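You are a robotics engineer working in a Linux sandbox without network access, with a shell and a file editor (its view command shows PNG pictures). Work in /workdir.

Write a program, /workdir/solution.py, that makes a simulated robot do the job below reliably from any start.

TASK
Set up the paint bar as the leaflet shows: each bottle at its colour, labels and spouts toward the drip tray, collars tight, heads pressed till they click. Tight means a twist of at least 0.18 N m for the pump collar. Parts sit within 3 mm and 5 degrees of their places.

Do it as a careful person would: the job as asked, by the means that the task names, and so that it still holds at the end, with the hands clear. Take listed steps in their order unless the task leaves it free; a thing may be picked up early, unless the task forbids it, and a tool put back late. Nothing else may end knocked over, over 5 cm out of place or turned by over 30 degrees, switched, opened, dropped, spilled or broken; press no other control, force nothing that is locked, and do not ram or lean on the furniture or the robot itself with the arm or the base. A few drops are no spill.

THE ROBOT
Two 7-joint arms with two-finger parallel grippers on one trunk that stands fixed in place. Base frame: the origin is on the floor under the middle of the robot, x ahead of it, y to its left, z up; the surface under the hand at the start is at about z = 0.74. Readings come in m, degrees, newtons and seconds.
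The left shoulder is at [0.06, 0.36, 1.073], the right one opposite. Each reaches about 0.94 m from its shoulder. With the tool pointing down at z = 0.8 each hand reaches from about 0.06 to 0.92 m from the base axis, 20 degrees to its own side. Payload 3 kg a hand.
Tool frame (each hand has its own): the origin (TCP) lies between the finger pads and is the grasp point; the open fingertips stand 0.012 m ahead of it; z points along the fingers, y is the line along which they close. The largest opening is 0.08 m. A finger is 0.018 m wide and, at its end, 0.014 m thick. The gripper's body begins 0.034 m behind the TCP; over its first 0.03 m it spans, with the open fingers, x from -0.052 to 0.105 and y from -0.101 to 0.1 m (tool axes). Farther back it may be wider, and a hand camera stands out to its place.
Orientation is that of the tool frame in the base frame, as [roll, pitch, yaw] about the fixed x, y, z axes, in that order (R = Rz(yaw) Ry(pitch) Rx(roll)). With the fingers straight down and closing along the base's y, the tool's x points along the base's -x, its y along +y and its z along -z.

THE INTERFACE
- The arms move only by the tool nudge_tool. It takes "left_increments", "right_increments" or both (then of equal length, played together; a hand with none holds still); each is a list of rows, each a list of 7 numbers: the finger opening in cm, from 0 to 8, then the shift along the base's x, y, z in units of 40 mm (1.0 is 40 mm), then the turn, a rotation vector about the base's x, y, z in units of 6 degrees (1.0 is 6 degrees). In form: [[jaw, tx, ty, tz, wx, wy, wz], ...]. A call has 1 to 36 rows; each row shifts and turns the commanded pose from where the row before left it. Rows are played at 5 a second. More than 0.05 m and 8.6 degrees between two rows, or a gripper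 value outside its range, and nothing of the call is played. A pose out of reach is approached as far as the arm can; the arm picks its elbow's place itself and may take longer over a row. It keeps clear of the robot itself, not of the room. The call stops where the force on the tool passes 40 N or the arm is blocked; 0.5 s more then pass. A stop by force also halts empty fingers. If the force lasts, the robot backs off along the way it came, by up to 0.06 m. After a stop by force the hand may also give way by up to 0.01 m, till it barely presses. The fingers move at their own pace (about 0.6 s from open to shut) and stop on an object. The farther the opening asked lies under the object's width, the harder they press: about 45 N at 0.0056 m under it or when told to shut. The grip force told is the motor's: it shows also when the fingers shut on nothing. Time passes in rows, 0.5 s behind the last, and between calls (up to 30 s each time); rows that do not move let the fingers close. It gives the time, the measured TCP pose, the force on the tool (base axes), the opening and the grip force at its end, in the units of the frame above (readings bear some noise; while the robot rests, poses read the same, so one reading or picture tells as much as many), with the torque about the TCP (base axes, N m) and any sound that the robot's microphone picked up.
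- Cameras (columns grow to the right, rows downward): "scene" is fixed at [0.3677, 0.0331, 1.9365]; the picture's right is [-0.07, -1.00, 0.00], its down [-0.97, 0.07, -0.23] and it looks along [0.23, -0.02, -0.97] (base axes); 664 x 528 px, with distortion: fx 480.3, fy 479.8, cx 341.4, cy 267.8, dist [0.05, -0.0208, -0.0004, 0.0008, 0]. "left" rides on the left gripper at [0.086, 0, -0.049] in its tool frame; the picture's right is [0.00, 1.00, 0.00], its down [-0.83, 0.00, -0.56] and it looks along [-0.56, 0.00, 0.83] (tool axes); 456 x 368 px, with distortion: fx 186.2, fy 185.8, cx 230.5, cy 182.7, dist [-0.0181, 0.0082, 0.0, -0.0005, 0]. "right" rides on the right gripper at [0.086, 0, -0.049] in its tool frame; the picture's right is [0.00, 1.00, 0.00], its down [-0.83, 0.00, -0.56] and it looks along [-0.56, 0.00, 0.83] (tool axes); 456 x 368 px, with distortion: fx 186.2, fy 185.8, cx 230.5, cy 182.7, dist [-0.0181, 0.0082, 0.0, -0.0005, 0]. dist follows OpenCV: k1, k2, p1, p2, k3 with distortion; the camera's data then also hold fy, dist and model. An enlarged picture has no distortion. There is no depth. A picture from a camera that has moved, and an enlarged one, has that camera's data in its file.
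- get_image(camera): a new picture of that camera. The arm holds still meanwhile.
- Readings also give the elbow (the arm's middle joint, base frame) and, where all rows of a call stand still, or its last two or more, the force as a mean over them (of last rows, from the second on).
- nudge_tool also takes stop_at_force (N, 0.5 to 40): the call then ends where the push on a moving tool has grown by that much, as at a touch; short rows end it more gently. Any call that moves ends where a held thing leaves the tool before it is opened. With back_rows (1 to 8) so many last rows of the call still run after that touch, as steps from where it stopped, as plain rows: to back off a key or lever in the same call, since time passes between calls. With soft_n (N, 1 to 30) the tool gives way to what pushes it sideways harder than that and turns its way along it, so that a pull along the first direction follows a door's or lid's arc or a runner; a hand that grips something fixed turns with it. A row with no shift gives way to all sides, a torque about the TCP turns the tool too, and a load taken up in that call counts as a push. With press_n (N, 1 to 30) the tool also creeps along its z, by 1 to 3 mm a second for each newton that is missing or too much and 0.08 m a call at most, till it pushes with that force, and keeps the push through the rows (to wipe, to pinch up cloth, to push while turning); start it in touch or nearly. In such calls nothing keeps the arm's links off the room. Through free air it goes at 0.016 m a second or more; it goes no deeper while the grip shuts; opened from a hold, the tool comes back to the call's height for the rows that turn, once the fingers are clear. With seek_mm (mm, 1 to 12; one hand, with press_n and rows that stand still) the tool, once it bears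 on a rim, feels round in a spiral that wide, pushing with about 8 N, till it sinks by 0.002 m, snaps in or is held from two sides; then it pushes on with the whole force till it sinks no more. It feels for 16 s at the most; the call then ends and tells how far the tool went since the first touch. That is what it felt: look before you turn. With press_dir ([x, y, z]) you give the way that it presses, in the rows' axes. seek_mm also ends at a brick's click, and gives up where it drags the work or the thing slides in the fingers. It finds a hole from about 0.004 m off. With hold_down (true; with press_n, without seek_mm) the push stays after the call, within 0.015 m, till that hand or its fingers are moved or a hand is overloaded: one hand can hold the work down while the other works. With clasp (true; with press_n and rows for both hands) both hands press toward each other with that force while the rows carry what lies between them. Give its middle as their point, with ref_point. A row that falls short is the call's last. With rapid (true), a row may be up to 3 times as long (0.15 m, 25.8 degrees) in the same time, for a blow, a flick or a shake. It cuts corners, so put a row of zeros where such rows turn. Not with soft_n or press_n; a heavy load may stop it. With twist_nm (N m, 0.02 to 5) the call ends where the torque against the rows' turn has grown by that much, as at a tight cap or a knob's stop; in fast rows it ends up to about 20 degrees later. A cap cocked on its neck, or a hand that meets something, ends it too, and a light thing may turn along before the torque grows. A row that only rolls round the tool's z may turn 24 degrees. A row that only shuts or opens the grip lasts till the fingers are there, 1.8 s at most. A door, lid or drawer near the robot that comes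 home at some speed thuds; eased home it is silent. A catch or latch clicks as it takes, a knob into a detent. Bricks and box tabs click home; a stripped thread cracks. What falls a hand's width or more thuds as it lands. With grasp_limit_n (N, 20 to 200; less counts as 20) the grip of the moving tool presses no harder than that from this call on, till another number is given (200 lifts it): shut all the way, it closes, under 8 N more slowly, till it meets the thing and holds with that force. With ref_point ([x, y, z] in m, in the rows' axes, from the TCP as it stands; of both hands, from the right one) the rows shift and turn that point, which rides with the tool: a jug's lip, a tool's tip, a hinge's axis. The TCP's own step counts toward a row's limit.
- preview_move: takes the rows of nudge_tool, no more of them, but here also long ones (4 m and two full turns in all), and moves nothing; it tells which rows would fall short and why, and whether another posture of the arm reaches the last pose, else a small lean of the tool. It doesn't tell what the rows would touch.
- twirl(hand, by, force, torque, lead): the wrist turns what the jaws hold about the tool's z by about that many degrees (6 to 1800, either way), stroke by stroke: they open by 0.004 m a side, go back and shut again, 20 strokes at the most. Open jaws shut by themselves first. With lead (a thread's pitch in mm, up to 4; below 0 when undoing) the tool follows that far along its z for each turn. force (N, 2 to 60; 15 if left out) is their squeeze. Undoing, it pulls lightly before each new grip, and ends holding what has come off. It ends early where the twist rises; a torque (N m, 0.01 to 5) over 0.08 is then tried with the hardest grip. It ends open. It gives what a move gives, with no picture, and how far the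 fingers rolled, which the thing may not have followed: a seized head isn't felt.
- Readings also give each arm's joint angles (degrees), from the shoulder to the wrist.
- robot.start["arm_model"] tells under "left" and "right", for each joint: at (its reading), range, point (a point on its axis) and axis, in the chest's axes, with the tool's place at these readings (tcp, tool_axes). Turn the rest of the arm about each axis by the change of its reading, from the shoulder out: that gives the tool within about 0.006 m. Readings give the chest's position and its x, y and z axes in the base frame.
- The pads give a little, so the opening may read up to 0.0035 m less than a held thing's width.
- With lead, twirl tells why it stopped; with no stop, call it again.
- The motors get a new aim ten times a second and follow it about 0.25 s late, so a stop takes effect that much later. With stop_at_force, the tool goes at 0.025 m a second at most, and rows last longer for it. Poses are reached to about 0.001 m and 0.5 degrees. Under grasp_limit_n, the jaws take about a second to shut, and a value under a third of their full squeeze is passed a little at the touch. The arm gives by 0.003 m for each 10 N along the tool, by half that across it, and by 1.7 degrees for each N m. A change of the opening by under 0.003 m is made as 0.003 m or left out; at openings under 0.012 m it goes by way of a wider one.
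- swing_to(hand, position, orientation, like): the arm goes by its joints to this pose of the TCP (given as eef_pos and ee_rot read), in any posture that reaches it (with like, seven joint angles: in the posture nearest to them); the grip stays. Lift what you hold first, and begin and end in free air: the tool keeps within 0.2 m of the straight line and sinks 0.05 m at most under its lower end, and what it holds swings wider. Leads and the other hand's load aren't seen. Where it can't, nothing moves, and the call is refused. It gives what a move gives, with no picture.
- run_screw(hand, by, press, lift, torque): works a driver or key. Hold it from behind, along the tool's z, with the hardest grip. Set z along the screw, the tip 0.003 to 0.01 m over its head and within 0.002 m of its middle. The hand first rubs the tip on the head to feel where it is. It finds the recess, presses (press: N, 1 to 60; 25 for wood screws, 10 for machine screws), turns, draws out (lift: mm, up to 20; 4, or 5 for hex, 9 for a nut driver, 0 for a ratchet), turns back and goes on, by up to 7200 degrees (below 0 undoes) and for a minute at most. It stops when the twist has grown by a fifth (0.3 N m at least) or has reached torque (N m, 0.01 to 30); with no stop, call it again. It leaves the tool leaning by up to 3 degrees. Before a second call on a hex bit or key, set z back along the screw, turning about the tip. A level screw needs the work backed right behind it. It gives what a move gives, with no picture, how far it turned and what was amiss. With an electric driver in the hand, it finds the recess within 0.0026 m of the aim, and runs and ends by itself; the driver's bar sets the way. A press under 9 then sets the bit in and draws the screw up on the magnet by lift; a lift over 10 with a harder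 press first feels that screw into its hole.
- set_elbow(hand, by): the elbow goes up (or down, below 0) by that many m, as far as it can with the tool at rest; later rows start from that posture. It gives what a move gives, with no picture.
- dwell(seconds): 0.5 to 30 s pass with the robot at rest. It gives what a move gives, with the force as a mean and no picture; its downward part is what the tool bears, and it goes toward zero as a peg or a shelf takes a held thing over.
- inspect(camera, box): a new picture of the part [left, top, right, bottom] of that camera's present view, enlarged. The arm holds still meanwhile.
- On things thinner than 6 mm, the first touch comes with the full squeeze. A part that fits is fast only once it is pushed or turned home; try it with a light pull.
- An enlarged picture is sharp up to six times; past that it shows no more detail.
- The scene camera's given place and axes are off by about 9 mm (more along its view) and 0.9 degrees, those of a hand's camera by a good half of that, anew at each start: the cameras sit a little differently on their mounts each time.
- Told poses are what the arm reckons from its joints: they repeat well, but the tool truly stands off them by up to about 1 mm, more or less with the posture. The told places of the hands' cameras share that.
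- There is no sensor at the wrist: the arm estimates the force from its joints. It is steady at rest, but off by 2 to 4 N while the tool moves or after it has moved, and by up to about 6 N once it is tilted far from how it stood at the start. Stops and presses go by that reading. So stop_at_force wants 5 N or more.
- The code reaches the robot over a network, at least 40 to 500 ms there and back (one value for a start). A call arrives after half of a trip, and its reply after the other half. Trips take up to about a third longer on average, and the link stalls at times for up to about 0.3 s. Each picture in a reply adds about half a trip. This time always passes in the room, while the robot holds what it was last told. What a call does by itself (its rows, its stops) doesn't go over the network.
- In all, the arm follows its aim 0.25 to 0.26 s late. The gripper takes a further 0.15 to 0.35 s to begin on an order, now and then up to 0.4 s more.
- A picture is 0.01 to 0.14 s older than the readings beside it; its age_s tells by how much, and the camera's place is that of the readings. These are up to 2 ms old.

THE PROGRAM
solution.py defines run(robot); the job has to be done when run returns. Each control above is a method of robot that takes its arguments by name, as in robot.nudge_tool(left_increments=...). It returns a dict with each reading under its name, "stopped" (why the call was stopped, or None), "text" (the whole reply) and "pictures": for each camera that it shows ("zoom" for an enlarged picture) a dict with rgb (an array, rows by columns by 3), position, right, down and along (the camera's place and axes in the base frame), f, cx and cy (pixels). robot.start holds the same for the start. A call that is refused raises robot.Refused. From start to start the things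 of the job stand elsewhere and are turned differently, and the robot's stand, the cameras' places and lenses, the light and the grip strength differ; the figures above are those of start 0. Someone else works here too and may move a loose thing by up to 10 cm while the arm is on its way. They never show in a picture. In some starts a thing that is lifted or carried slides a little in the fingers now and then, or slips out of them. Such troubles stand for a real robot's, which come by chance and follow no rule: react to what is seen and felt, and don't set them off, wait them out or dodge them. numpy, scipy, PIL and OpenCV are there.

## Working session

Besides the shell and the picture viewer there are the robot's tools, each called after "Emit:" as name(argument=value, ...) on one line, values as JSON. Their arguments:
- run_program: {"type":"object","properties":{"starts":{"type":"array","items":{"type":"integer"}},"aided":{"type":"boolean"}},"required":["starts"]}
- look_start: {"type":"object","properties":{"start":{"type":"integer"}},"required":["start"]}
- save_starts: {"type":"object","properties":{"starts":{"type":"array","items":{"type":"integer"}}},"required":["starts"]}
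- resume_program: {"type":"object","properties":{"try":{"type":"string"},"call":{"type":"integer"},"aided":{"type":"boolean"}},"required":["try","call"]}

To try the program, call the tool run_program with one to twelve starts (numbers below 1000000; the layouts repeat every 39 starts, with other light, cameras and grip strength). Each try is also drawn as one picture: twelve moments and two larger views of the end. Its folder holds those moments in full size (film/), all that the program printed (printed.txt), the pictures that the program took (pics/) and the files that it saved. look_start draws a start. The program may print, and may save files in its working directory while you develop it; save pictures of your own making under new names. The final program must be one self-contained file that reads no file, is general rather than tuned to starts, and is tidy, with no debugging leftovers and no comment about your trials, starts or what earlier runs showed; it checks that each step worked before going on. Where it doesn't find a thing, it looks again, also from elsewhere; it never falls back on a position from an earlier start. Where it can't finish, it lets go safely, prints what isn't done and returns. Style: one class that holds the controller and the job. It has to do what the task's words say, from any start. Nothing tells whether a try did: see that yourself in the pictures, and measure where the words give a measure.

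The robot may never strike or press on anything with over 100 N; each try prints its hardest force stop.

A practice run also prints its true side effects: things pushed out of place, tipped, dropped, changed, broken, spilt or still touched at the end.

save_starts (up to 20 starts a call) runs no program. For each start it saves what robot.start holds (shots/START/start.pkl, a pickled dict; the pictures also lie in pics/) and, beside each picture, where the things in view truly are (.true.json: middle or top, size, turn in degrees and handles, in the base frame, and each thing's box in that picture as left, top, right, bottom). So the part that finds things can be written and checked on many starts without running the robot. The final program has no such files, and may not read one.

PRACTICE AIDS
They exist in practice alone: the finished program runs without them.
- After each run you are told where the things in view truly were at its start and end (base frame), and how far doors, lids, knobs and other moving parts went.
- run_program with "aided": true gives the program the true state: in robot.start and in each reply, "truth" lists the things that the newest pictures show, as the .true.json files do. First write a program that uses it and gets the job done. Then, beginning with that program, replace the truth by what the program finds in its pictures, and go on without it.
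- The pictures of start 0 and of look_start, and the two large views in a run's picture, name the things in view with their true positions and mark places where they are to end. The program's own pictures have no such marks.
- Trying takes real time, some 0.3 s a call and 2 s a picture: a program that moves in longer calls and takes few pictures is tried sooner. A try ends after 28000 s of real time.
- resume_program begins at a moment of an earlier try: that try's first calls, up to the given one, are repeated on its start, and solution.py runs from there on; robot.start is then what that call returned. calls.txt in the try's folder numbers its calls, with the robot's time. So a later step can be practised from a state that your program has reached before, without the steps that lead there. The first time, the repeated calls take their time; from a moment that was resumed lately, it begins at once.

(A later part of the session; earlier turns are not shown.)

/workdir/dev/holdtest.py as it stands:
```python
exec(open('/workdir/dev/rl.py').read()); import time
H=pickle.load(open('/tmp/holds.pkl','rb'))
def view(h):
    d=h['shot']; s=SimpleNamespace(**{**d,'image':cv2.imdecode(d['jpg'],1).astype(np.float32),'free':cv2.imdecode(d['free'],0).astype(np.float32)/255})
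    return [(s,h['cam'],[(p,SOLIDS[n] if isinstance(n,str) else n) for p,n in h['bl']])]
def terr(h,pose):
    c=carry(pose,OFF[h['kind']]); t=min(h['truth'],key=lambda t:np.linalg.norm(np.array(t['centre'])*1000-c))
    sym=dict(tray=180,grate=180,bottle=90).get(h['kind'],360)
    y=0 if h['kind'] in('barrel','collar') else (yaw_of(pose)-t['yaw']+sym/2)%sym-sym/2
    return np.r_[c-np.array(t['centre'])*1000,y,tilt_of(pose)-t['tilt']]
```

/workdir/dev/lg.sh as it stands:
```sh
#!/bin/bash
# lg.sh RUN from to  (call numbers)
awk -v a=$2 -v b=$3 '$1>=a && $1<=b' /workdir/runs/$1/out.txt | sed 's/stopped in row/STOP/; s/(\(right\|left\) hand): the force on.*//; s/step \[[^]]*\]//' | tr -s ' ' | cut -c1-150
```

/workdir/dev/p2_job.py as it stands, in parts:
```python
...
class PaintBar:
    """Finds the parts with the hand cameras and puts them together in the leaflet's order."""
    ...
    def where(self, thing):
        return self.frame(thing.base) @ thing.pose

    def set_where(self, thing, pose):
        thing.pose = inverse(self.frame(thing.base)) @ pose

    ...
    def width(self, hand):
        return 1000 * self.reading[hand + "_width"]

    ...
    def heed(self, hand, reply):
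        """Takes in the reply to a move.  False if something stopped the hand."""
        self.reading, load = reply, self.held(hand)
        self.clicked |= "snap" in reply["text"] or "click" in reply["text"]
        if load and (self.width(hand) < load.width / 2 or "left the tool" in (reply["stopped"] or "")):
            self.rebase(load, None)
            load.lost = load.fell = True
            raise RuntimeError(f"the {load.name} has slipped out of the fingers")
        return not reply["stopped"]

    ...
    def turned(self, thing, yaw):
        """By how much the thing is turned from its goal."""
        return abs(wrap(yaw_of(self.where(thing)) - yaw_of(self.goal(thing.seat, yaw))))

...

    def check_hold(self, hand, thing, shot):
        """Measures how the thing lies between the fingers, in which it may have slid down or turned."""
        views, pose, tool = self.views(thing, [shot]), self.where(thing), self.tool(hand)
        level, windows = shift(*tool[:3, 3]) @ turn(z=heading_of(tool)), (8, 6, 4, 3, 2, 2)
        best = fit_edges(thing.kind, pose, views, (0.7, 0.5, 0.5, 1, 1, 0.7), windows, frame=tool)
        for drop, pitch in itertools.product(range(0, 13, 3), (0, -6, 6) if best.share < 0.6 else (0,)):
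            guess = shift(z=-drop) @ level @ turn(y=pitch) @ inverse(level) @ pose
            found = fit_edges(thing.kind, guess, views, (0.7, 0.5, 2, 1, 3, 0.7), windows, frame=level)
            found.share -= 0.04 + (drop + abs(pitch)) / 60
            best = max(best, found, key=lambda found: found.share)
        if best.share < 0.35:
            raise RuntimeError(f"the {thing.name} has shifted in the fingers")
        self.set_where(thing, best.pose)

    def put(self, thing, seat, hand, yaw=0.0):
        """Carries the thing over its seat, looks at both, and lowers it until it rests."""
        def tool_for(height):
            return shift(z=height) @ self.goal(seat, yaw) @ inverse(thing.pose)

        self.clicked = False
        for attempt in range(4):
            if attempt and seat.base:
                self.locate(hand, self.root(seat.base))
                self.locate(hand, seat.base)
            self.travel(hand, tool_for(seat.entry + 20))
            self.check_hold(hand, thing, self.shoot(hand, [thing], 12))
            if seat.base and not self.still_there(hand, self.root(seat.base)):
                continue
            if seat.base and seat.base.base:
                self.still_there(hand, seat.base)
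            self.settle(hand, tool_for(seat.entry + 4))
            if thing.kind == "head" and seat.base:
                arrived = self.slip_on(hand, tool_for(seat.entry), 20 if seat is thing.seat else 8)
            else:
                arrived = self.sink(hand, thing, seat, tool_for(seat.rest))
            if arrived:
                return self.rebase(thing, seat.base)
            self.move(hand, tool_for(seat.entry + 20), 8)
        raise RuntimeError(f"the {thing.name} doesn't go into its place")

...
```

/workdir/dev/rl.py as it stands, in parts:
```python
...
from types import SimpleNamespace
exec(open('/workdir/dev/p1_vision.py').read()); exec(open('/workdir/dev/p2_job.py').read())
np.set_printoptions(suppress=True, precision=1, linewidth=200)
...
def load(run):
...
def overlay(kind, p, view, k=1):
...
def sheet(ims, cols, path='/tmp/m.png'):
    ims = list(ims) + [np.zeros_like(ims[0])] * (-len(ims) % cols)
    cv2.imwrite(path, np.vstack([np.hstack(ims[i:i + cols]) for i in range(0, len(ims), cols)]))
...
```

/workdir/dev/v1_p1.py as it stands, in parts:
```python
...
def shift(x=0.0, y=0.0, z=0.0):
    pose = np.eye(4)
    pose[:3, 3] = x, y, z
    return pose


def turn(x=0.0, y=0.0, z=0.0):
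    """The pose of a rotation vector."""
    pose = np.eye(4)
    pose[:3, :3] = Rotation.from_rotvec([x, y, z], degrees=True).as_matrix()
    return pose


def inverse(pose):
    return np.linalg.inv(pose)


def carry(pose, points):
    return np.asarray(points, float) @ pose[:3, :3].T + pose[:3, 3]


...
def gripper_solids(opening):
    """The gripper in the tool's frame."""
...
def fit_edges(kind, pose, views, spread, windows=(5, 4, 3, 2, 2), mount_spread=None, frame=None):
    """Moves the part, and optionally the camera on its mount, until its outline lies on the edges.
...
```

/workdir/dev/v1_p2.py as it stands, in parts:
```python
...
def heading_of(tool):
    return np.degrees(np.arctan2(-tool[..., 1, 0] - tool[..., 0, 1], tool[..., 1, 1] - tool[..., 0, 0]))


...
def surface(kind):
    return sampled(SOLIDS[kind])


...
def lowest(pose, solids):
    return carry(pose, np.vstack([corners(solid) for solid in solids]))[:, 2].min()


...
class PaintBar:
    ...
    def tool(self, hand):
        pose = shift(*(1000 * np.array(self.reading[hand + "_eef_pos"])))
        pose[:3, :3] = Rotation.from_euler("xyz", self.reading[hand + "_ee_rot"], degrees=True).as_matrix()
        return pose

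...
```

View /tmp/m.png

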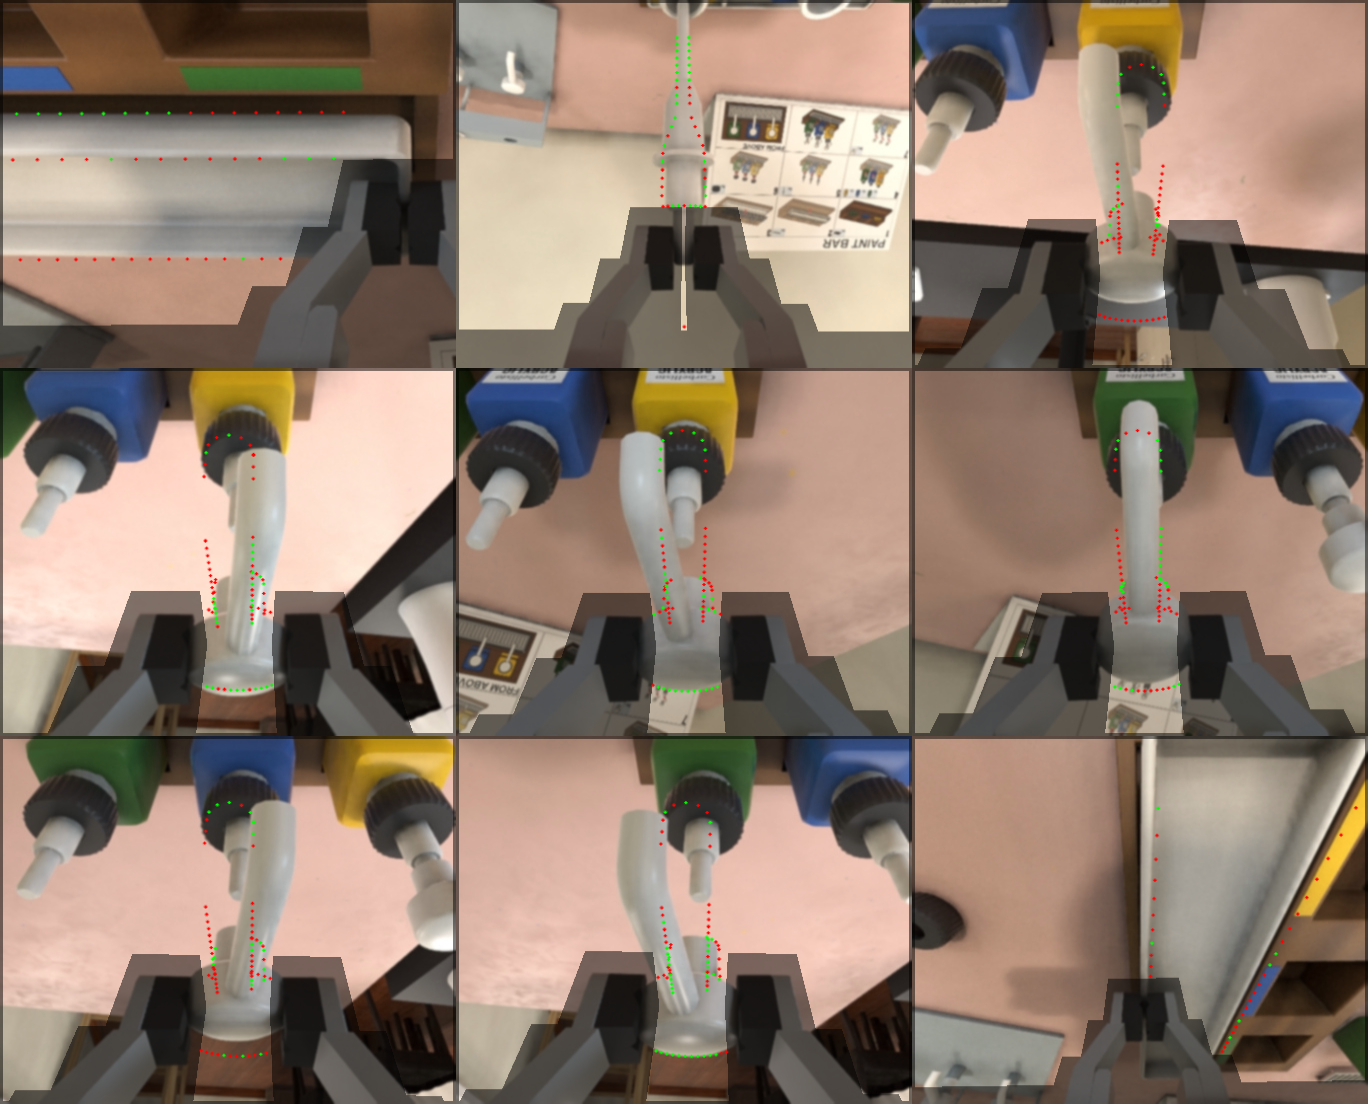

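```bash
cd /workdir; cat > /tmp/a.py <<'E'
exec(open('/workdir/dev/holdtest.py').read())
def hold(kind,pose,views,tool,p1,p2):
    level, windows = shift(*tool[:3, 3]) @ turn(z=heading_of(tool)), (8, 6, 4, 3, 2, 2)
    best = fit_edges(kind, pose, views, (0.7, 0.5, 0.5, 1, 1, 0.7), windows, frame=tool)
    out=[(0,0,0,best.share,best.weakest,best.pose,True)]
    wide=best.share<0.75
    for drop,pitch,spin in itertools.product(range(0,25 if wide else 13,3),(0,-6,6,-12,12) if wide else (0,),(0,-4,4,-8,8) if kind=='head' and wide else (0,)):
        guess = shift(z=-drop) @ level @ turn(y=pitch) @ inverse(level) @ pose @ turn(z=spin)
        f = fit_edges(kind, guess, views, (0.7, 0.5, 2, 1, 3, 2 if kind=='head' else 0.7), windows, frame=level)
        out.append((drop,pitch,spin,f.share,f.weakest,f.pose,False))
    return out
t0=time.time(); R=[]
for i,h in enumerate(H):
    R.append(hold(h['kind'],h['prior'],view(h),h['shot']['tool'],0,0))
pickle.dump(R,open('/tmp/holdR.pkl','wb')); print(time.time()-t0)
for i,(h,r) in enumerate(zip(H,R)):
    if r[0][3]<0.75:
        print(i,h['kind'],'first %.2f'%r[0][3],terr(h,r[0][5]))
        for x in sorted(r[1:],key=lambda x:-x[3])[:3]: print('      ',x[:3],'%.2f %.2f'%x[3:5],terr(h,x[5]))
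E
python3 /tmp/a.py
```

```text
112.37626361846924
6 barrel first 0.59 [-0.5 -0.8  4.1  0.   0.4]
       (3, 0, 0) 0.88 0.65 [-0.5 -1.1 -0.   0.   0.3]
       (3, -6, 0) 0.86 0.63 [ 0.  -0.3  0.4  0.   1.8]
       (6, -6, 0) 0.82 0.58 [ 0.  -0.3 -1.6  0.   2. ]
14 tray first 0.71 [-1.1 -0.1  1.3  0.3 -1. ]
       (18, -12, 0) 1.00 0.61 [  1.    0.5 -15.   -0.1   7.6]
       (15, -6, 0) 0.95 0.61 [  0.5   0.4 -14.8   0.4   7. ]
       (15, -12, 0) 0.89 0.61 [  0.9   0.8 -13.5   0.3  10.6]
82 grate first 0.50 [ 0.2  1.1  5.4 -0.7 -0.6]
       (6, 0, 0) 0.90 0.63 [ 0.5  0.6  0.3 -0.7 -0.6]
       (12, -12, 0) 0.76 0.37 [ 1.6 -1.3 -6.3 -0.9 12.4]
       (9, 6, 0) 0.75 0.40 [ 0.1  1.2 -0.7 -0.7  4.7]
90 collar first 0.15 [ 1.2  0.6  4.4  0.  -0.7]
       (3, 0, 0) 1.00 0.80 [ 1.3  0.6 -0.3  0.  -0.6]
       (3, -6, 0) 1.00 0.80 [ 1.3  0.6 -0.3  0.  -0.4]
       (3, 6, 0) 1.00 0.80 [ 1.4  0.4  0.   0.  -0. ]
93 head first 0.58 [ 0.7 -0.7 -0.2  1.8 -0.9]
       (0, 0, -4) 0.91 0.52 [ 1.2 -0.2  0.2  0.1 -0.4]
       (0, -6, -4) 0.89 0.57 [ 1.3 -0.3  0.1  0.  -0.7]
       (3, 0, -4) 0.84 0.43 [ 1.  -0.1 -0.4 -0.   1.2]
96 tray first 0.59 [-0.4  0.7  0.4  0.1 -0.7]
       (12, -6, 0) 0.95 0.51 [ -0.3   0.7 -12.2   0.1   2.2]
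       (12, 0, 0) 0.95 0.46 [ -0.8   0.8 -10.4   0.1  -0. ]
       (6, -12, 0) 0.91 0.39 [ 2.2  0.1 -5.3 -0.  12.2]
107 collar first 0.73 [0.5 0.4 1.2 0.  0.2]
       (0, -6, 0) 0.77 0.53 [0.1 0.8 0.9 0.  0.2]
       (3, -6, 0) 0.77 0.53 [0.1 0.7 0.9 0.  0.2]
       (0, 0, 0) 0.75 0.53 [0.3 0.6 1.1 0.  0.2]
111 head first 0.67 [-0.3  0.8 -0.3 -0.6 -0.9]
       (0, -6, -4) 0.77 0.51 [-1.1  0.7 -3.3 -2.   4.5]
       (0, 0, 0) 0.76 0.36 [-0.6  0.8 -1.6 -1.2  1.3]
       (0, 6, 0) 0.76 0.63 [ 0.2  0.9  1.4 -0.9  1.6]
133 barrel first 0.52 [ 1.2  0.5 18.6  0.   0.1]
       (18, 0, 0) 0.99 0.54 [0.9 0.4 0.1 0.  0.4]
       (18, 6, 0) 0.97 0.54 [ 0.7  0.3 -0.1  0.   2.2]
       (18, -6, 0) 0.88 0.50 [1.7 0.6 0.6 0.  2.1]
134 barrel first 0.57 [-1.   0.1 19.4  0.  -1.7]
       (18, 0, 0) 0.96 0.53 [ 0.8  0.2  0.2  0.  -0.3]
       (18, -6, 0) 0.96 0.54 [0.9 0.3 0.6 0.  1.2]
       (21, -6, 0) 0.85 0.49 [ 2.7  0.6 -1.3  0.   3.2]
135 barrel first 0.57 [-0.2 -0.1 19.1  0.  -1.6]
       (18, -6, 0) 0.93 0.53 [ 0.8 -0.1  0.4  0.   0.4]
       (18, 0, 0) 0.93 0.53 [ 0.9 -0.1 -0.   0.  -1.1]
       (21, 0, 0) 0.93 0.53 [ 1.1 -0.  -0.1  0.  -1. ]
136 barrel first 0.55 [-0.1  0.3 19.   0.  -0.5]
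       (18, 0, 0) 0.98 0.54 [ 0.1  0.1 -0.   0.  -0.5]
       (18, 6, 0) 0.94 0.53 [ 0.2  0.1 -0.4  0.   0.6]
       (18, -6, 0) 0.90 0.51 [0.4 0.2 0.4 0.  1.1]
137 barrel first 0.50 [ 0.9 -0.9 19.7  0.   0.3]
       (18, 0, 0) 0.93 0.51 [ 1.1 -0.9  0.3  0.   0.4]
       (18, 6, 0) 0.93 0.51 [ 1.4 -1.   0.1  0.   1.1]
       (21, 6, 0) 0.93 0.51 [ 1.8 -1.1 -0.1  0.   1. ]
138 barrel first 0.52 [-0.8  0.3 20.6  0.  -1.9]
       (18, 0, 0) 0.94 0.53 [ 0.6 -0.2  0.9  0.  -0.7]
       (18, 6, 0) 0.94 0.52 [ 0.4 -0.1  0.7  0.  -1.4]
       (21, 0, 0) 0.94 0.53 [ 0.8 -0.2  0.8  0.  -0.6]
139 barrel first 0.43 [ 1.1 -0.7 23.6  0.  -0.8]
       (24, 0, 0) 0.97 0.55 [ 0.6 -0.8  1.1  0.  -0.5]
       (21, 6, 0) 0.95 0.56 [ 1.  -0.9  0.6  0.   0.9]
       (24, 6, 0) 0.95 0.56 [ 1.2 -0.9  0.5  0.   1. ]
140 barrel first 0.70 [-5.7 -0.6  2.7  0.  -6.8]
       (3, 6, 0) 0.85 0.68 [-0.6  0.3 -0.6  0.  -0.3]
       (6, 12, 0) 0.85 0.69 [-0.9  0.3 -1.6  0.   0.7]
       (0, 12, 0) 0.80 0.57 [1.4 0.7 3.3 0.  3.7]
146 head first 0.25 [ 1.1 -3.9  7.4 -7.5 -5.7]
       (6, -6, 8) 0.84 0.51 [-0.6 -0.1 -0.6 -0.2 -1.1]
       (3, -12, 8) 0.79 0.50 [-0.8 -0.  -1.3 -0.1  0.4]
       (6, -12, 8) 0.77 0.47 [-1.4  0.2 -2.8  0.7  3.1]
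147 head first 0.19 [-0.   3.9  7.8 -7.  -4.8]
       (6, 0, 8) 0.86 0.59 [ 0.3 -0.3  0.5  0.2 -0.8]
       (6, -6, 8) 0.82 0.58 [ 0.3 -0.3  0.4  0.3 -0.1]
       (3, -6, 8) 0.82 0.51 [ 0.4 -0.2  0.9  0.6  1.2]
151 tray first 0.70 [ 0.  -0.2  0.5 -0.1  0. ]
       (18, -6, 0) 1.00 0.65 [  2.4   1.6 -16.   -0.3   8.5]
       (0, 0, 0) 0.98 0.35 [ 1.4  0.7 -0.9  0.2  1. ]
       (3, 0, 0) 0.98 0.35 [ 1.4  0.8 -0.9  0.1  0.9]
181 bottle first 0.74 [-1.2 -0.1 -0.2  0.1  0.3]
       (0, 0, 0) 0.73 0.72 [-1.2 -0.  -0.2  0.1  0.3]
       (6, 6, 0) 0.70 0.61 [ 3.4 -0.2 -5.1  0.1  5.8]
       (0, -6, 0) 0.67 0.56 [-5.  -0.1  0.5  0.2  4.4]
190 head first 0.49 [ 1.9  1.2 -1.4  5.4  0.8]
       (0, -6, -8) 0.86 0.49 [-0.4  0.9 -1.6  0.   2.8]
       (0, 6, -4) 0.81 0.52 [-0.   0.5 -0.   0.8  1.7]
       (3, -12, -8) 0.72 0.44 [-1.   3.3 -8.3 -0.6 13. ]
204 collar first 0.54 [-0.9 -0.9  0.3  0.  -3.6]
       (0, 0, 0) 1.00 0.78 [-1.1 -0.6  0.4  0.   0.4]
       (0, -6, 0) 1.00 0.78 [-1.  -0.8  0.4  0.  -0.5]
       (0, 6, 0) 1.00 0.77 [-1.2 -0.4  0.7  0.   1.3]
220 head first 0.64 [-1.6 -0.2 -0.8 -2.3 -1.6]
       (0, 6, 4) 0.80 0.55 [-0.4 -0.1  0.7  0.5  1. ]
       (3, -6, 0) 0.77 0.50 [-1.2  1.  -4.8 -0.9  4.5]
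       (3, 0, 0) 0.72 0.49 [-1.   0.2 -4.3 -1.  -0.5]
235 head first 0.39 [-2.7  2.   0.9 -7.6 -1.9]
       (0, 6, 8) 0.90 0.61 [-0.4 -0.3  0.3 -0.3 -1.2]
       (0, 0, 4) 0.86 0.59 [-0.7 -0.3  1.  -1.4 -1.8]
       (0, -6, 8) 0.85 0.57 [ 0.  -0.2 -0.3 -0.3  0.1]
237 head first 0.46 [ -1.5  -1.3   8.8   0.6 -14.7]
       (6, -12, 0) 0.90 0.47 [ 0.6  0.5 -0.4  0.6 -2.6]
       (3, -12, 0) 0.88 0.44 [ 0.4  0.4 -0.2  0.6 -2.8]
       (6, -6, 0) 0.72 0.28 [ 0.4  0.3  1.1  0.6 -5.6]
244 barrel first 0.73 [-0.6  0.4 -0.2  0.  -0.5]
       (0, 0, 0) 0.73 0.50 [-0.6  0.5 -0.1  0.  -0.4]
       (3, 0, 0) 0.67 0.50 [-0.8  1.6 -2.3  0.   0.9]
       (0, -6, 0) 0.64 0.48 [-1.   2.9  0.1  0.   3.1]
251 head first 0.72 [-0.6 -0.7  0.9  0.1 -3.7]
       (0, 0, 0) 0.88 0.55 [-0.2 -0.2 -0.8  0.1 -0.7]
       (0, -6, 0) 0.86 0.52 [ 0.   0.  -1.5  0.1  0.6]
       (0, -12, 0) 0.80 0.35 [ 0.4  0.3 -2.8 -0.1  3. ]
252 tray first 0.65 [ 0.3  0.2  3.5  0.5 -0.4]
       (15, 0, 0) 0.95 0.35 [  0.5   0.5 -12.2  -0.1  -0.3]
       (9, 0, 0) 0.95 0.35 [ 0.1  0.5 -3.8  0.3 -0.7]
       (3, 0, 0) 0.94 0.35 [ 0.2  0.4  1.5  0.5 -0.7]
259 barrel first 0.60 [-0.1 -0.7  1.7  0.   0.2]
       (0, 0, 0) 0.93 0.53 [ 0.1 -0.4 -0.7  0.   0.4]
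       (3, 0, 0) 0.93 0.53 [ 0.1 -0.4 -0.7  0.   0.3]
       (3, 6, 0) 0.88 0.51 [-0.9 -1.3 -0.8  0.   1.6]
264 head first 0.36 [ 3.6  0.3  2.7  7.3 -0.6]
       (3, 6, -8) 0.93 0.61 [ 0.8 -0.1 -0.3  0.2  0.7]
       (6, 0, -8) 0.91 0.53 [ 0.7 -0.3 -0.8  0.1 -0.2]
       (3, 0, -8) 0.89 0.50 [ 0.7 -0.3 -0.7  0.2 -0.1]
265 head first 0.16 [-0.7 -2.6  4.4  7.7  0.2]
       (6, 6, -8) 0.86 0.53 [-0.2 -0.1 -0.2  0.4  0.4]
       (6, 6, -4) 0.85 0.55 [-0.2 -0.1 -0.1  0.5  0.6]
       (6, -6, -8) 0.83 0.40 [-0.8  0.3 -1.3  0.2 -0.1]
266 head first 0.55 [-2.7 -0.8 -0.3 -6.5 -0.7]
       (0, 6, 8) 0.96 0.64 [0.4 0.1 0.2 0.7 0.1]
       (0, 0, 8) 0.93 0.49 [ 0.5  0.4 -0.5  0.9 -0.8]
       (0, -6, 8) 0.93 0.49 [ 0.5  0.4 -0.6  0.9 -0.6]
267 head first 0.53 [-3.4 -0.9  0.7 -7.3 -0.3]
       (0, 0, 8) 0.86 0.66 [-0.6 -0.3 -1.3 -1.1  2.7]
       (0, 0, 4) 0.83 0.60 [-0.7 -0.  -1.2 -1.5  3. ]
       (0, -6, 8) 0.80 0.62 [-0.3 -0.1  0.6 -0.1 -0.1]
```

```bash
cd /workdir; cat > /tmp/b.py <<'E'
exec(open('/workdir/dev/holdtest.py').read())
R=pickle.load(open('/tmp/holdR.pkl','rb'))
for p0,pd,pp,ps in [(0.04,60,60,60),(0.04,150,150,150),(0.04,150,100,300),(0.03,200,100,1000),(0.04,120,120,1000),(0.02,120,120,1000)]:
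    bad=[];E=[];low=1
    for i,(h,r) in enumerate(zip(H,R)):
        tool=h['shot']['tool']
        room=carry(h['prior'],surface(h['kind']))[:,2].max()-lowest(tool,gripper_solids(0))
        c=[(x[3]-(0 if x[6] else p0+x[0]/pd+abs(x[1])/pp+abs(x[2])/ps),k) for k,x in enumerate(r) if x[0]<room-1]
        s,k=max(c); x=r[k]; e=terr(h,x[5]); E.append(e); low=min(low,x[3])
        if np.abs(e[:3]).max()>1.8 or np.abs(e[3:]).max()>2.2: bad.append((i,h['kind'],x[:3],round(float(x[3]),2),e))
    print((p0,pd,pp,ps),len(bad),np.sqrt(np.mean(np.square(E),0)).round(2).tolist(),'lowest share %.2f'%low)
    for b in bad: print('    ',*b)
E
python3 /tmp/b.py
```

```text
(0.04, 60, 60, 60) 9 [0.69, 0.59, 1.3, 0.39, 0.81] lowest share 0.64
     59 collar (0, 0, 0) 0.85 [ 0.1  0.9 -0.5  0.  -2.5]
     96 tray (0, 6, 0) 0.87 [-2.   1.1  1.5 -0.1  4.6]
     135 barrel (0, 0, 0) 0.64 [-0.8 -0.2 19.1  0.  -1. ]
     140 barrel (0, 0, 0) 0.7 [-5.7 -0.6  2.7  0.  -6.8]
     146 head (3, 0, 8) 0.74 [ 0.  -0.3  0.5  0.  -2.8]
     174 collar (0, 0, 0) 1.0 [-0.   1.9 -0.7  0.  -0.3]
     220 head (0, 0, 0) 0.64 [-1.6 -0.2 -0.8 -2.3 -1.6]
     237 head (3, -12, 0) 0.88 [ 0.4  0.4 -0.2  0.6 -2.8]
     267 head (0, 0, 4) 0.83 [-0.7 -0.  -1.2 -1.5  3. ]
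(0.04, 150, 150, 150) 7 [0.59, 0.6, 0.55, 0.36, 0.68] lowest share 0.73
     59 collar (0, 0, 0) 0.85 [ 0.1  0.9 -0.5  0.  -2.5]
     96 tray (0, 6, 0) 0.87 [-2.   1.1  1.5 -0.1  4.6]
     174 collar (0, 0, 0) 1.0 [-0.   1.9 -0.7  0.  -0.3]
     179 tray (3, 0, 0) 0.97 [ 0.1 -0.6 -2.  -0.   0.2]
     190 head (0, -6, -8) 0.86 [-0.4  0.9 -1.6  0.   2.8]
     237 head (6, -12, 0) 0.9 [ 0.6  0.5 -0.4  0.6 -2.6]
     267 head (0, 0, 8) 0.86 [-0.6 -0.3 -1.3 -1.1  2.7]
(0.04, 150, 100, 300) 7 [0.59, 0.6, 0.56, 0.36, 0.68] lowest share 0.73
     59 collar (0, 0, 0) 0.85 [ 0.1  0.9 -0.5  0.  -2.5]
     96 tray (0, 6, 0) 0.87 [-2.   1.1  1.5 -0.1  4.6]
     174 collar (0, 0, 0) 1.0 [-0.   1.9 -0.7  0.  -0.3]
     179 tray (3, 0, 0) 0.97 [ 0.1 -0.6 -2.  -0.   0.2]
     190 head (0, -6, -8) 0.86 [-0.4  0.9 -1.6  0.   2.8]
     237 head (6, -12, 0) 0.9 [ 0.6  0.5 -0.4  0.6 -2.6]
     267 head (0, 0, 8) 0.86 [-0.6 -0.3 -1.3 -1.1  2.7]
(0.03, 200, 100, 1000) 7 [0.59, 0.6, 0.56, 0.36, 0.68] lowest share 0.73
     59 collar (0, 0, 0) 0.85 [ 0.1  0.9 -0.5  0.  -2.5]
     96 tray (0, 6, 0) 0.87 [-2.   1.1  1.5 -0.1  4.6]
     174 collar (0, 0, 0) 1.0 [-0.   1.9 -0.7  0.  -0.3]
     179 tray (3, 0, 0) 0.97 [ 0.1 -0.6 -2.  -0.   0.2]
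     190 head (0, -6, -8) 0.86 [-0.4  0.9 -1.6  0.   2.8]
     237 head (6, -12, 0) 0.9 [ 0.6  0.5 -0.4  0.6 -2.6]
     267 head (0, 0, 8) 0.86 [-0.6 -0.3 -1.3 -1.1  2.7]
(0.04, 120, 120, 1000) 6 [0.59, 0.59, 0.54, 0.36, 0.68] lowest share 0.73
     59 collar (0, 0, 0) 0.85 [ 0.1  0.9 -0.5  0.  -2.5]
     96 tray (0, 6, 0) 0.87 [-2.   1.1  1.5 -0.1  4.6]
     174 collar (0, 0, 0) 1.0 [-0.   1.9 -0.7  0.  -0.3]
     190 head (0, -6, -8) 0.86 [-0.4  0.9 -1.6  0.   2.8]
     237 head (6, -12, 0) 0.9 [ 0.6  0.5 -0.4  0.6 -2.6]
     267 head (0, 0, 8) 0.86 [-0.6 -0.3 -1.3 -1.1  2.7]
(0.02, 120, 120, 1000) 7 [0.58, 0.59, 0.56, 0.36, 0.69] lowest share 0.73
     59 collar (0, 0, 0) 0.85 [ 0.1  0.9 -0.5  0.  -2.5]
     96 tray (0, 6, 0) 0.87 [-2.   1.1  1.5 -0.1  4.6]
     174 collar (0, 0, 0) 1.0 [-0.   1.9 -0.7  0.  -0.3]
     179 tray (3, 0, 0) 0.97 [ 0.1 -0.6 -2.  -0.   0.2]
     190 head (0, -6, -8) 0.86 [-0.4  0.9 -1.6  0.   2.8]
     237 head (6, -12, 0) 0.9 [ 0.6  0.5 -0.4  0.6 -2.6]
     267 head (0, 0, 8) 0.86 [-0.6 -0.3 -1.3 -1.1  2.7]
```

```bash
cd /workdir; python3 - <<'E'
import re
p='dev/p2_job.py'; s=open(p).read()
old=s[s.index('    def check_hold(self'):s.index('    def put(self')]
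new='''    def check_hold(self, hand, thing, shot):
        """Measures how the thing lies between the fingers, in which it may have slid down or turned."""
        views, pose, tool = self.views(thing, [shot]), self.where(thing), self.tool(hand)
        level, windows = shift(*tool[:3, 3]) @ turn(z=heading_of(tool)), (8, 6, 4, 3, 2, 2)
        depth = carry(pose, surface(thing.kind))[:, 2].max() - lowest(tool, gripper_solids(0))
        spins, play = ((0, -4, 4, -8, 8), 2) if thing.kind == "head" else ((0,), 0.7)
        best = fit_edges(thing.kind, pose, views, (0.7, 0.5, 0.5, 1, 1, 0.7), windows, frame=tool)
        for pitches in ((0,), (-6, 6, -12, 12)):
            for drop, pitch, spin in itertools.product(np.arange(0, min(depth - 1, 28), 3), pitches, spins):
                guess = shift(z=-drop) @ level @ turn(y=pitch) @ inverse(level) @ pose @ turn(z=spin)
                found = fit_edges(thing.kind, guess, views, (0.7, 0.5, 2, 1, 3, play), windows, frame=level)
                found.share -= 0.04 + (drop + abs(pitch)) / 120
                best = max(best, found, key=lambda found: found.share)
            if best.share > 0.72:
                break
        if best.share < 0.35:
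            raise RuntimeError(f"the {thing.name} has shifted in the fingers")
        self.set_where(thing, best.pose)

'''
s=s.replace(old,new)
s=s.replace("self.width(hand) < load.width / 2 or","self.width(hand) < 0.4 * load.width or")
open(p,'w').write(s)
E
cat > /tmp/a.py <<'E'
exec(open('/workdir/dev/holdtest.py').read())
E=[];t0=time.time()
for i,h in enumerate(H):
    out={}
    job=SimpleNamespace(views=lambda t,s:view(h),where=lambda t:h['prior'],tool=lambda x:h['shot']['tool'],set_where=lambda t,p:out.update(p=p))
    try: PaintBar.check_hold(job,'x',SimpleNamespace(kind=h['kind'],name='x'),None)
    except RuntimeError: print(i,'raised'); continue
    e=terr(h,out['p']); E.append(e)
    if np.abs(e[:3]).max()>1.8 or np.abs(e[3:]).max()>2.2: print(i,h['kind'],e)
print(np.sqrt(np.mean(np.square(E),0)).round(2).tolist(),time.time()-t0)
E
python3 /tmp/a.py; grep -n "hunt\|!!" runs/025_start7/out.txt | head -20
```

```text
59 collar [ 0.1  0.9 -0.5  0.  -2.5]
96 tray [-2.   1.1  1.5 -0.1  4.6]
174 collar [-0.   1.9 -0.7  0.  -0.3]
190 head [-0.4  0.9 -1.6  0.   2.8]
237 head [ 0.6  0.5 -0.4  0.6 -2.6]
267 head [-0.6 -0.3 -1.3 -1.1  2.7]
[0.59, 0.59, 0.54, 0.36, 0.68] 92.48441195487976
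31: 64   148    !! the tray has moved
39: 79   176   !! the tray isn't where it was
41: 79   176   hunt tray3
123:153   380    !! the fingers missed the tray
149:186   459    !! the fingers missed the tray
169:201   495   !! there is no way to take the tray to its place
189:214   536   !! there is no way to take the tray to its place
216:246   627    !! the fingers missed the tray
234:261   662   !! the tray isn't where it was
236:261   662   hunt tray3
341:385   936    !! the yellow bottle has slipped out of the fingers
343:387   940   hunt yellow bottle5
630:1080  2371    !! the head has shifted in the fingers
635:1082  2378    !! the head has shifted in the fingers
637:1083  2381   !! the head has slipped out of the fingers
639:1085  2384   hunt head15
667:1126  2474   !! there is no way to take the head to its place
677:1135  2495   !! there is no way to take the head to its place
687:1144  2517   !! there is no way to take the head to its place
697:1153  2538   !! there is no way to take the head to its place
```

```bash
cd /workdir; cat > /tmp/a.py <<'E'
exec(open('/workdir/dev/holdtest.py').read())
h=H[96]; v=view(h); tool=h['shot']['tool']; pose=h['prior']
level, windows = shift(*tool[:3, 3]) @ turn(z=heading_of(tool)), (8, 6, 4, 3, 2, 2)
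print(carry(pose, surface('tray'))[:, 2].max() - lowest(tool, gripper_solids(0)))
ims=[]
for drop,pitch in ((0,0),(1.5,0),(3,0),(6,0),(0,6)):
    f=fit_edges('tray',shift(z=-drop) @ level @ turn(y=pitch) @ inverse(level) @ pose,v,(0.7, 0.5, 2, 1, 3, .7),windows,frame=level)
    print(drop,pitch,f.share,terr(h,f.pose)); ims.append(overlay('tray',f.pose,v[0]))
sheet(ims,3)
E
python3 /tmp/a.py; dev/lg.sh 025_start7 79 160 | grep -v "  \. " | tail -75 | cut -c1-130 | grep "tray\|!!"
```

```text
8.549124701735423
0 0 0.6170212765957447 [-0.3  0.7  0.3  0.1 -0.6]
1.5 0 0.6808510638297872 [ 0.3  0.6  0.1  0.3 -0.6]
3 0 0.3829787234042553 [ 0.2  0.3 -0.5  0.5 -0. ]
6 0 0.5 [-0.9  0.7 -5.1  0.1  0.1]
0 6 0.8666666666666667 [-2.   1.1  1.5 -0.1  4.6]
106 238 fit#59 tray n3 q 0.57/0.54 at [765.2 199.5 755. ] -87.7 err [-8.6 -1.8 14.9] dyaw 5.3 tilt 9.4/0
106 238 fit#60 tray n3 q 0.51/0.48 at [761.3 200.8 772.6] -86.8 err [-12.3 -1.6 32.2] dyaw 6.2 tilt 17.9/0
106 238 fit#61 tray n3 q 0.38/0.34 at [754.8 191. 791.8] -84.5 err [-18.8 -13. 50.7] dyaw 8.5 tilt 30.1/0
106 238 fit#62 tray n3 q 0.97/0.94 at [774.3 199.9 739.2] 86.4 err [ 0.1 -0. -0.8] dyaw -0.6 tilt 1.9/0
106 238 fit#63 tray n3 q 0.83/0.80 at [773.1 199.8 740.8] 86.6 err [ 0.4 -0.2 0.7] dyaw -0.4 tilt 9.4/0
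106 238 fit#64 tray n3 q 0.53/0.46 at [779.6 197. 770.3] 87.5 err [13.6 -3.3 22.6] dyaw 0.5 tilt 87.6/0
106 238 fit#65 tray n3 q 1.00/0.35 at [775.7 200. 759.8] 86.7 err [ 2.7 -0.1 3.9] dyaw -0.3 tilt 173.1/0
112 258 fit#66 tray n3 q 0.39/0.25 at [764.6 235.1 757.6] -84.1 err [-9. 33.4 17.4] dyaw 8.9 tilt 12.6/0
112 258 fit#67 tray n3 q 0.30/0.15 at [809.3 281.2 778.9] 81.1 err [35. 83.9 38.4] dyaw -5.9 tilt 19.4/0
112 258 fit#68 tray n3 q 0.35/0.32 at [757.6 290.7 795.2] 130.0 err [-18.8 93.9 54.2] dyaw 43.0 tilt 30.2/0
112 258 fit#69 tray n3 q 0.62/0.09 at [775.4 236.2 740.3] -93.4 err [ 1.4 36.2 0.3] dyaw -0.4 tilt 0.4/0
112 258 fit#70 tray n3 q 0.67/0.08 at [774. 226.7 740.9] 86.7 err [ 1.5 26.7 0.8] dyaw -0.3 tilt 11.0/0
112 258 fit#71 tray n3 q 0.42/0.14 at [781.8 236.6 769. ] 88.8 err [15.7 36.5 21.7] dyaw 1.8 tilt 85.2/0
112 258 fit#72 tray n3 q 0.90/0.35 at [777.3 236.1 760.5] 86.7 err [ 3.9 36. 4.5] dyaw -0.3 tilt 175.5/0
118 278 fit#73 tray n3 q 0.36/0.17 at [766.2 162.4 752.4] -89.0 err [ -8.6 -39. 12.3] dyaw 4.0 tilt 11.5/0
118 278 fit#74 tray n3 q 0.31/0.27 at [756.4 163.2 777.2] 82.7 err [-16.3 -34.6 36.7] dyaw -4.3 tilt 18.8/0
118 278 fit#75 tray n3 q 0.32/0.16 at [799.8 162.3 791.9] 73.3 err [ 25.7 -33.8 50.9] dyaw -13.7 tilt 29.4/0
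118 278 fit#76 tray n3 q 0.64/0.10 at [771.6 165.3 739.7] -93.4 err [ -2.4 -34.6 -0.3] dyaw -0.4 tilt 0.3/0
118 278 fit#77 tray n3 q 0.62/0.10 at [771.3 166.6 740.5] 86.6 err [ -1.4 -33.4 0.4] dyaw -0.4 tilt 10.0/0
118 278 fit#78 tray n3 q 0.57/0.14 at [777.2 170.3 765.7] 86.6 err [ 11.1 -30.2 17.4] dyaw -0.4 tilt 92.2/0
118 278 fit#79 tray n3 q 0.77/0.11 at [769.9 163.9 750.6] -93.3 err [ -4. -36.2 -5.4] dyaw -0.3 tilt 179.0/0
124 296 fit#80 tray n3 q 0.46/0.38 at [681.2 377.9 757.7] 102.0 err [-91.7 179.9 17.4] dyaw 15.0 tilt 16.1/0
124 296 fit#81 tray n3 q 0.38/0.35 at [673.1 380.7 775.4] 99.6 err [-101.2 183.8 34.8] dyaw 12.6 tilt 23.0/0
124 296 fit#82 tray n3 q 0.42/0.39 at [665.3 380.1 793.4] 91.8 err [-108.6 184.1 52.3] dyaw 4.8 tilt 29.5/0
124 296 fit#83 tray n3 q 0.75/0.69 at [688.2 386.5 727.5] -73.1 err [-84.6 186.9 -12.6] dyaw 19.9 tilt 9.3/0
124 296 fit#84 tray n3 q 0.48/0.44 at [680.4 381.5 744.8] 106.5 err [-90.9 182.6 4.2] dyaw 19.5 tilt 21.4/0
124 296 fit#85 tray n3 q 0.61/0.54 at [703.1 362.1 776.2] 107.8 err [-63.3 164.6 27.7] dyaw 20.8 tilt 93.4/0
124 296 fit#86 tray n3 q 0.90/0.75 at [692.9 386. 753.6] 107.4 err [-80.9 185.8 -2.4] dyaw 20.4 tilt 178.5/0
132 324 fit#89 tray n2 q 0.50/0.41 at [687. 377.8 758.8] 104.9 err [-87.8 178.9 18.7] dyaw 17.9 tilt 10.0/0
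132 324 fit#90 tray n2 q 0.54/0.46 at [684.9 378.6 775.3] 106.2 err [-90. 180.9 34.9] dyaw 19.2 tilt 18.1/0
132 324 fit#91 tray n2 q 0.39/0.30 at [685.2 383.7 793.3] 108.9 err [-89.7 187.3 52.4] dyaw 21.9 tilt 28.0/0
132 324 fit#92 tray n2 q 0.67/0.62 at [690.5 381.3 733.8] 107.0 err [-83.4 180.7 -6.2] dyaw 20.0 tilt 3.9/0
132 324 fit#93 tray n2 q 0.62/0.40 at [683.6 372.1 744.7] 107.0 err [-87. 173.1 3.8] dyaw 20.0 tilt 26.0/0
132 324 fit#94 tray n2 q 0.56/0.30 at [696.4 371.6 764.9] 106.9 err [-70. 173.9 17.7] dyaw 19.9 tilt 84.3/0
132 324 fit#95 tray n2 q 0.93/0.35 at [689.8 393.2 756.1] 107.6 err [-84.2 193.2 0.1] dyaw 20.6 tilt 179.9/0
136 338 fit#96 tray n2 q 0.39/0.36 at [682.4 377.8 757.7] 101.6 err [-91.6 179.3 17.6] dyaw 14.6 tilt 10.3/0
136 338 fit#97 tray n2 q 0.46/0.42 at [684.6 381.6 778.2] 106.9 err [-90.2 184.4 37.6] dyaw 19.9 tilt 21.5/0
136 338 fit#98 tray n2 q 0.39/0.31 at [685.4 386.7 793.3] 109.0 err [-89.6 190.5 52.3] dyaw 22.0 tilt 29.8/0
136 338 fit#99 tray n2 q 0.55/0.54 at [689.7 380.2 736.7] 107.5 err [-84.1 179.9 -3.3] dyaw 20.5 tilt 2.4/0
136 338 fit#100 tray n2 q 0.42/0.23 at [676.6 386.2 746.3] 108.8 err [-94.6 186.8 5.8] dyaw 21.8 tilt 20.7/0
136 338 fit#101 tray n2 q 0.57/0.47 at [692.6 389.6 774.6] 107.0 err [-73.8 191.9 26.6] dyaw 20.0 tilt 89.6/0
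136 338 fit#102 tray n2 q 1.00/0.80 at [689.6 385.8 755.9] 107.3 err [-84.4 185.9 -0.1] dyaw 20.3 tilt 179.3/0
136 338 plan_pass tray3 
144 364 take tray3 plan(left cost 1.3 at [75.1 0. 0. ] head -0 lean 179 yaw 0)
146 369 fit#105 tray n1 q 0.00/0.35 at [689.6 385.8 755.9] 107.3 err [-84.4 185.9 -0.1] dyaw 20.3 tilt 179.3/0
146 369 fit#106 tray n1 q 0.00/0.35 at [689.6 385.8 755.9] 107.3 err [-84.4 185.9 -0.1] dyaw 20.3 tilt 179.3/0
153 380 !! the fingers missed the tray
155 383 install tray3
```

View /tmp/m.png

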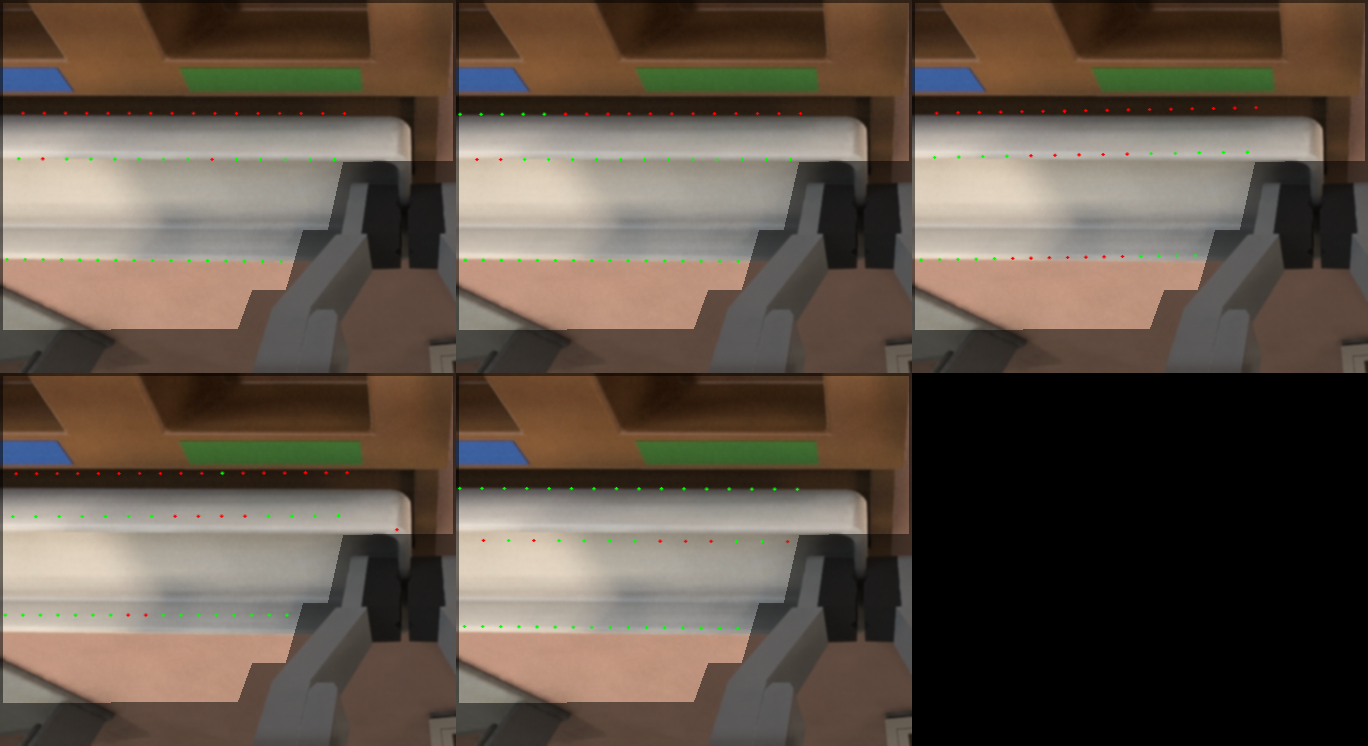

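```bash
cd /workdir; cat > /tmp/a.py <<'E'
import glob,re,itertools,numpy as np
n=0;ch=0
for d in sorted(glob.glob('/workdir/runs/02[2-5]_start*')):
    rows=[]
    for l in open(d+'/out.txt'):
        m=re.match(r'\s*(\d+)\s+\d+\s+fit#(\d+) (\w+) n(\d+) q ([\d.]+)/([\d.]+) .*err \[(.*?)\]( dyaw \S+)? tilt (\S+)/(\S+)',l)
        if m: rows.append((m[1],m[3],m[4],int(m[2]),float(m[5]),float(m[6]),np.array([float(x) for x in m[7].split()]),m[8],float(m[9]),m[10]))
    for k,g in itertools.groupby(rows,key=lambda r:r[:3]):
        g=list(g)
        if len(g)<2 or k[2] in('1','8'): continue
        a=max(g,key=lambda r:r[4]); b=max(g,key=lambda r:r[4]+r[5]); n+=1
        if a is not b and (np.abs(a[6]-b[6]).max()>0.6 or abs(a[8]-b[8])>2) and a[4]>0.5:
            ch+=1; print(d[-11:],k,'\n    share',a[3:],'\n    sum  ',b[3:])
print(n,ch)
E
python3 /tmp/a.py | sed 's/array//; s/  */ /g' | cut -c1-120 | head -90
```

```text
023_start18 ('158', 'tray', '2') 
 share (41, 0.93, 0.66, ([-0.7, -0.4, -0.2]), ' dyaw 0.1', 0.0, '0') 
 sum (42, 0.9, 0.86, ([-0.2, -0.2, 2.7]), ' dyaw -0.1', 1.6, '0')
/025_start1 ('219', 'tray', '3') 
 share (103, 0.93, 0.66, ([-0.5, -0.3, -0.1]), ' dyaw 0.5', 0.0, '0') 
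 sum (105, 0.86, 0.84, ([-0.6, -0. , 2.8]), ' dyaw 0.6', 1.6, '0')
025_start47 ('184', 'tray', '3') 
 share (57, 0.94, 0.69, ([-1.5, 0.1, 0.2]), ' dyaw -0.4', 0.0, '0') 
 sum (59, 0.84, 0.83, ([-1.8, 0.7, 3.1]), ' dyaw -0.1', 1.6, '0')
/025_start7 ('106', 'tray', '3') 
 share (65, 1.0, 0.35, ([ 2.7, -0.1, 3.9]), ' dyaw -0.3', 173.1, '0') 
 sum (62, 0.97, 0.94, ([ 0.1, -0. , -0.8]), ' dyaw -0.6', 1.9, '0')
/025_start7 ('132', 'tray', '2') 
 share (95, 0.93, 0.35, ([-8.420e+01, 1.932e+02, 1.000e-01]), ' dyaw 20.6', 179.9, '0') 
 sum (92, 0.67, 0.62, ([-83.4, 180.7, -6.2]), ' dyaw 20.0', 3.9, '0')
/025_start7 ('295', 'tray', '2') 
 share (238, 1.0, 0.35, ([ -0.1, -10.1, 3. ]), ' dyaw 0.0', 174.7, '0') 
 sum (235, 0.92, 0.65, ([-0.3, 0.8, -0.6]), ' dyaw -0.2', 0.4, '0')
1074 6
```

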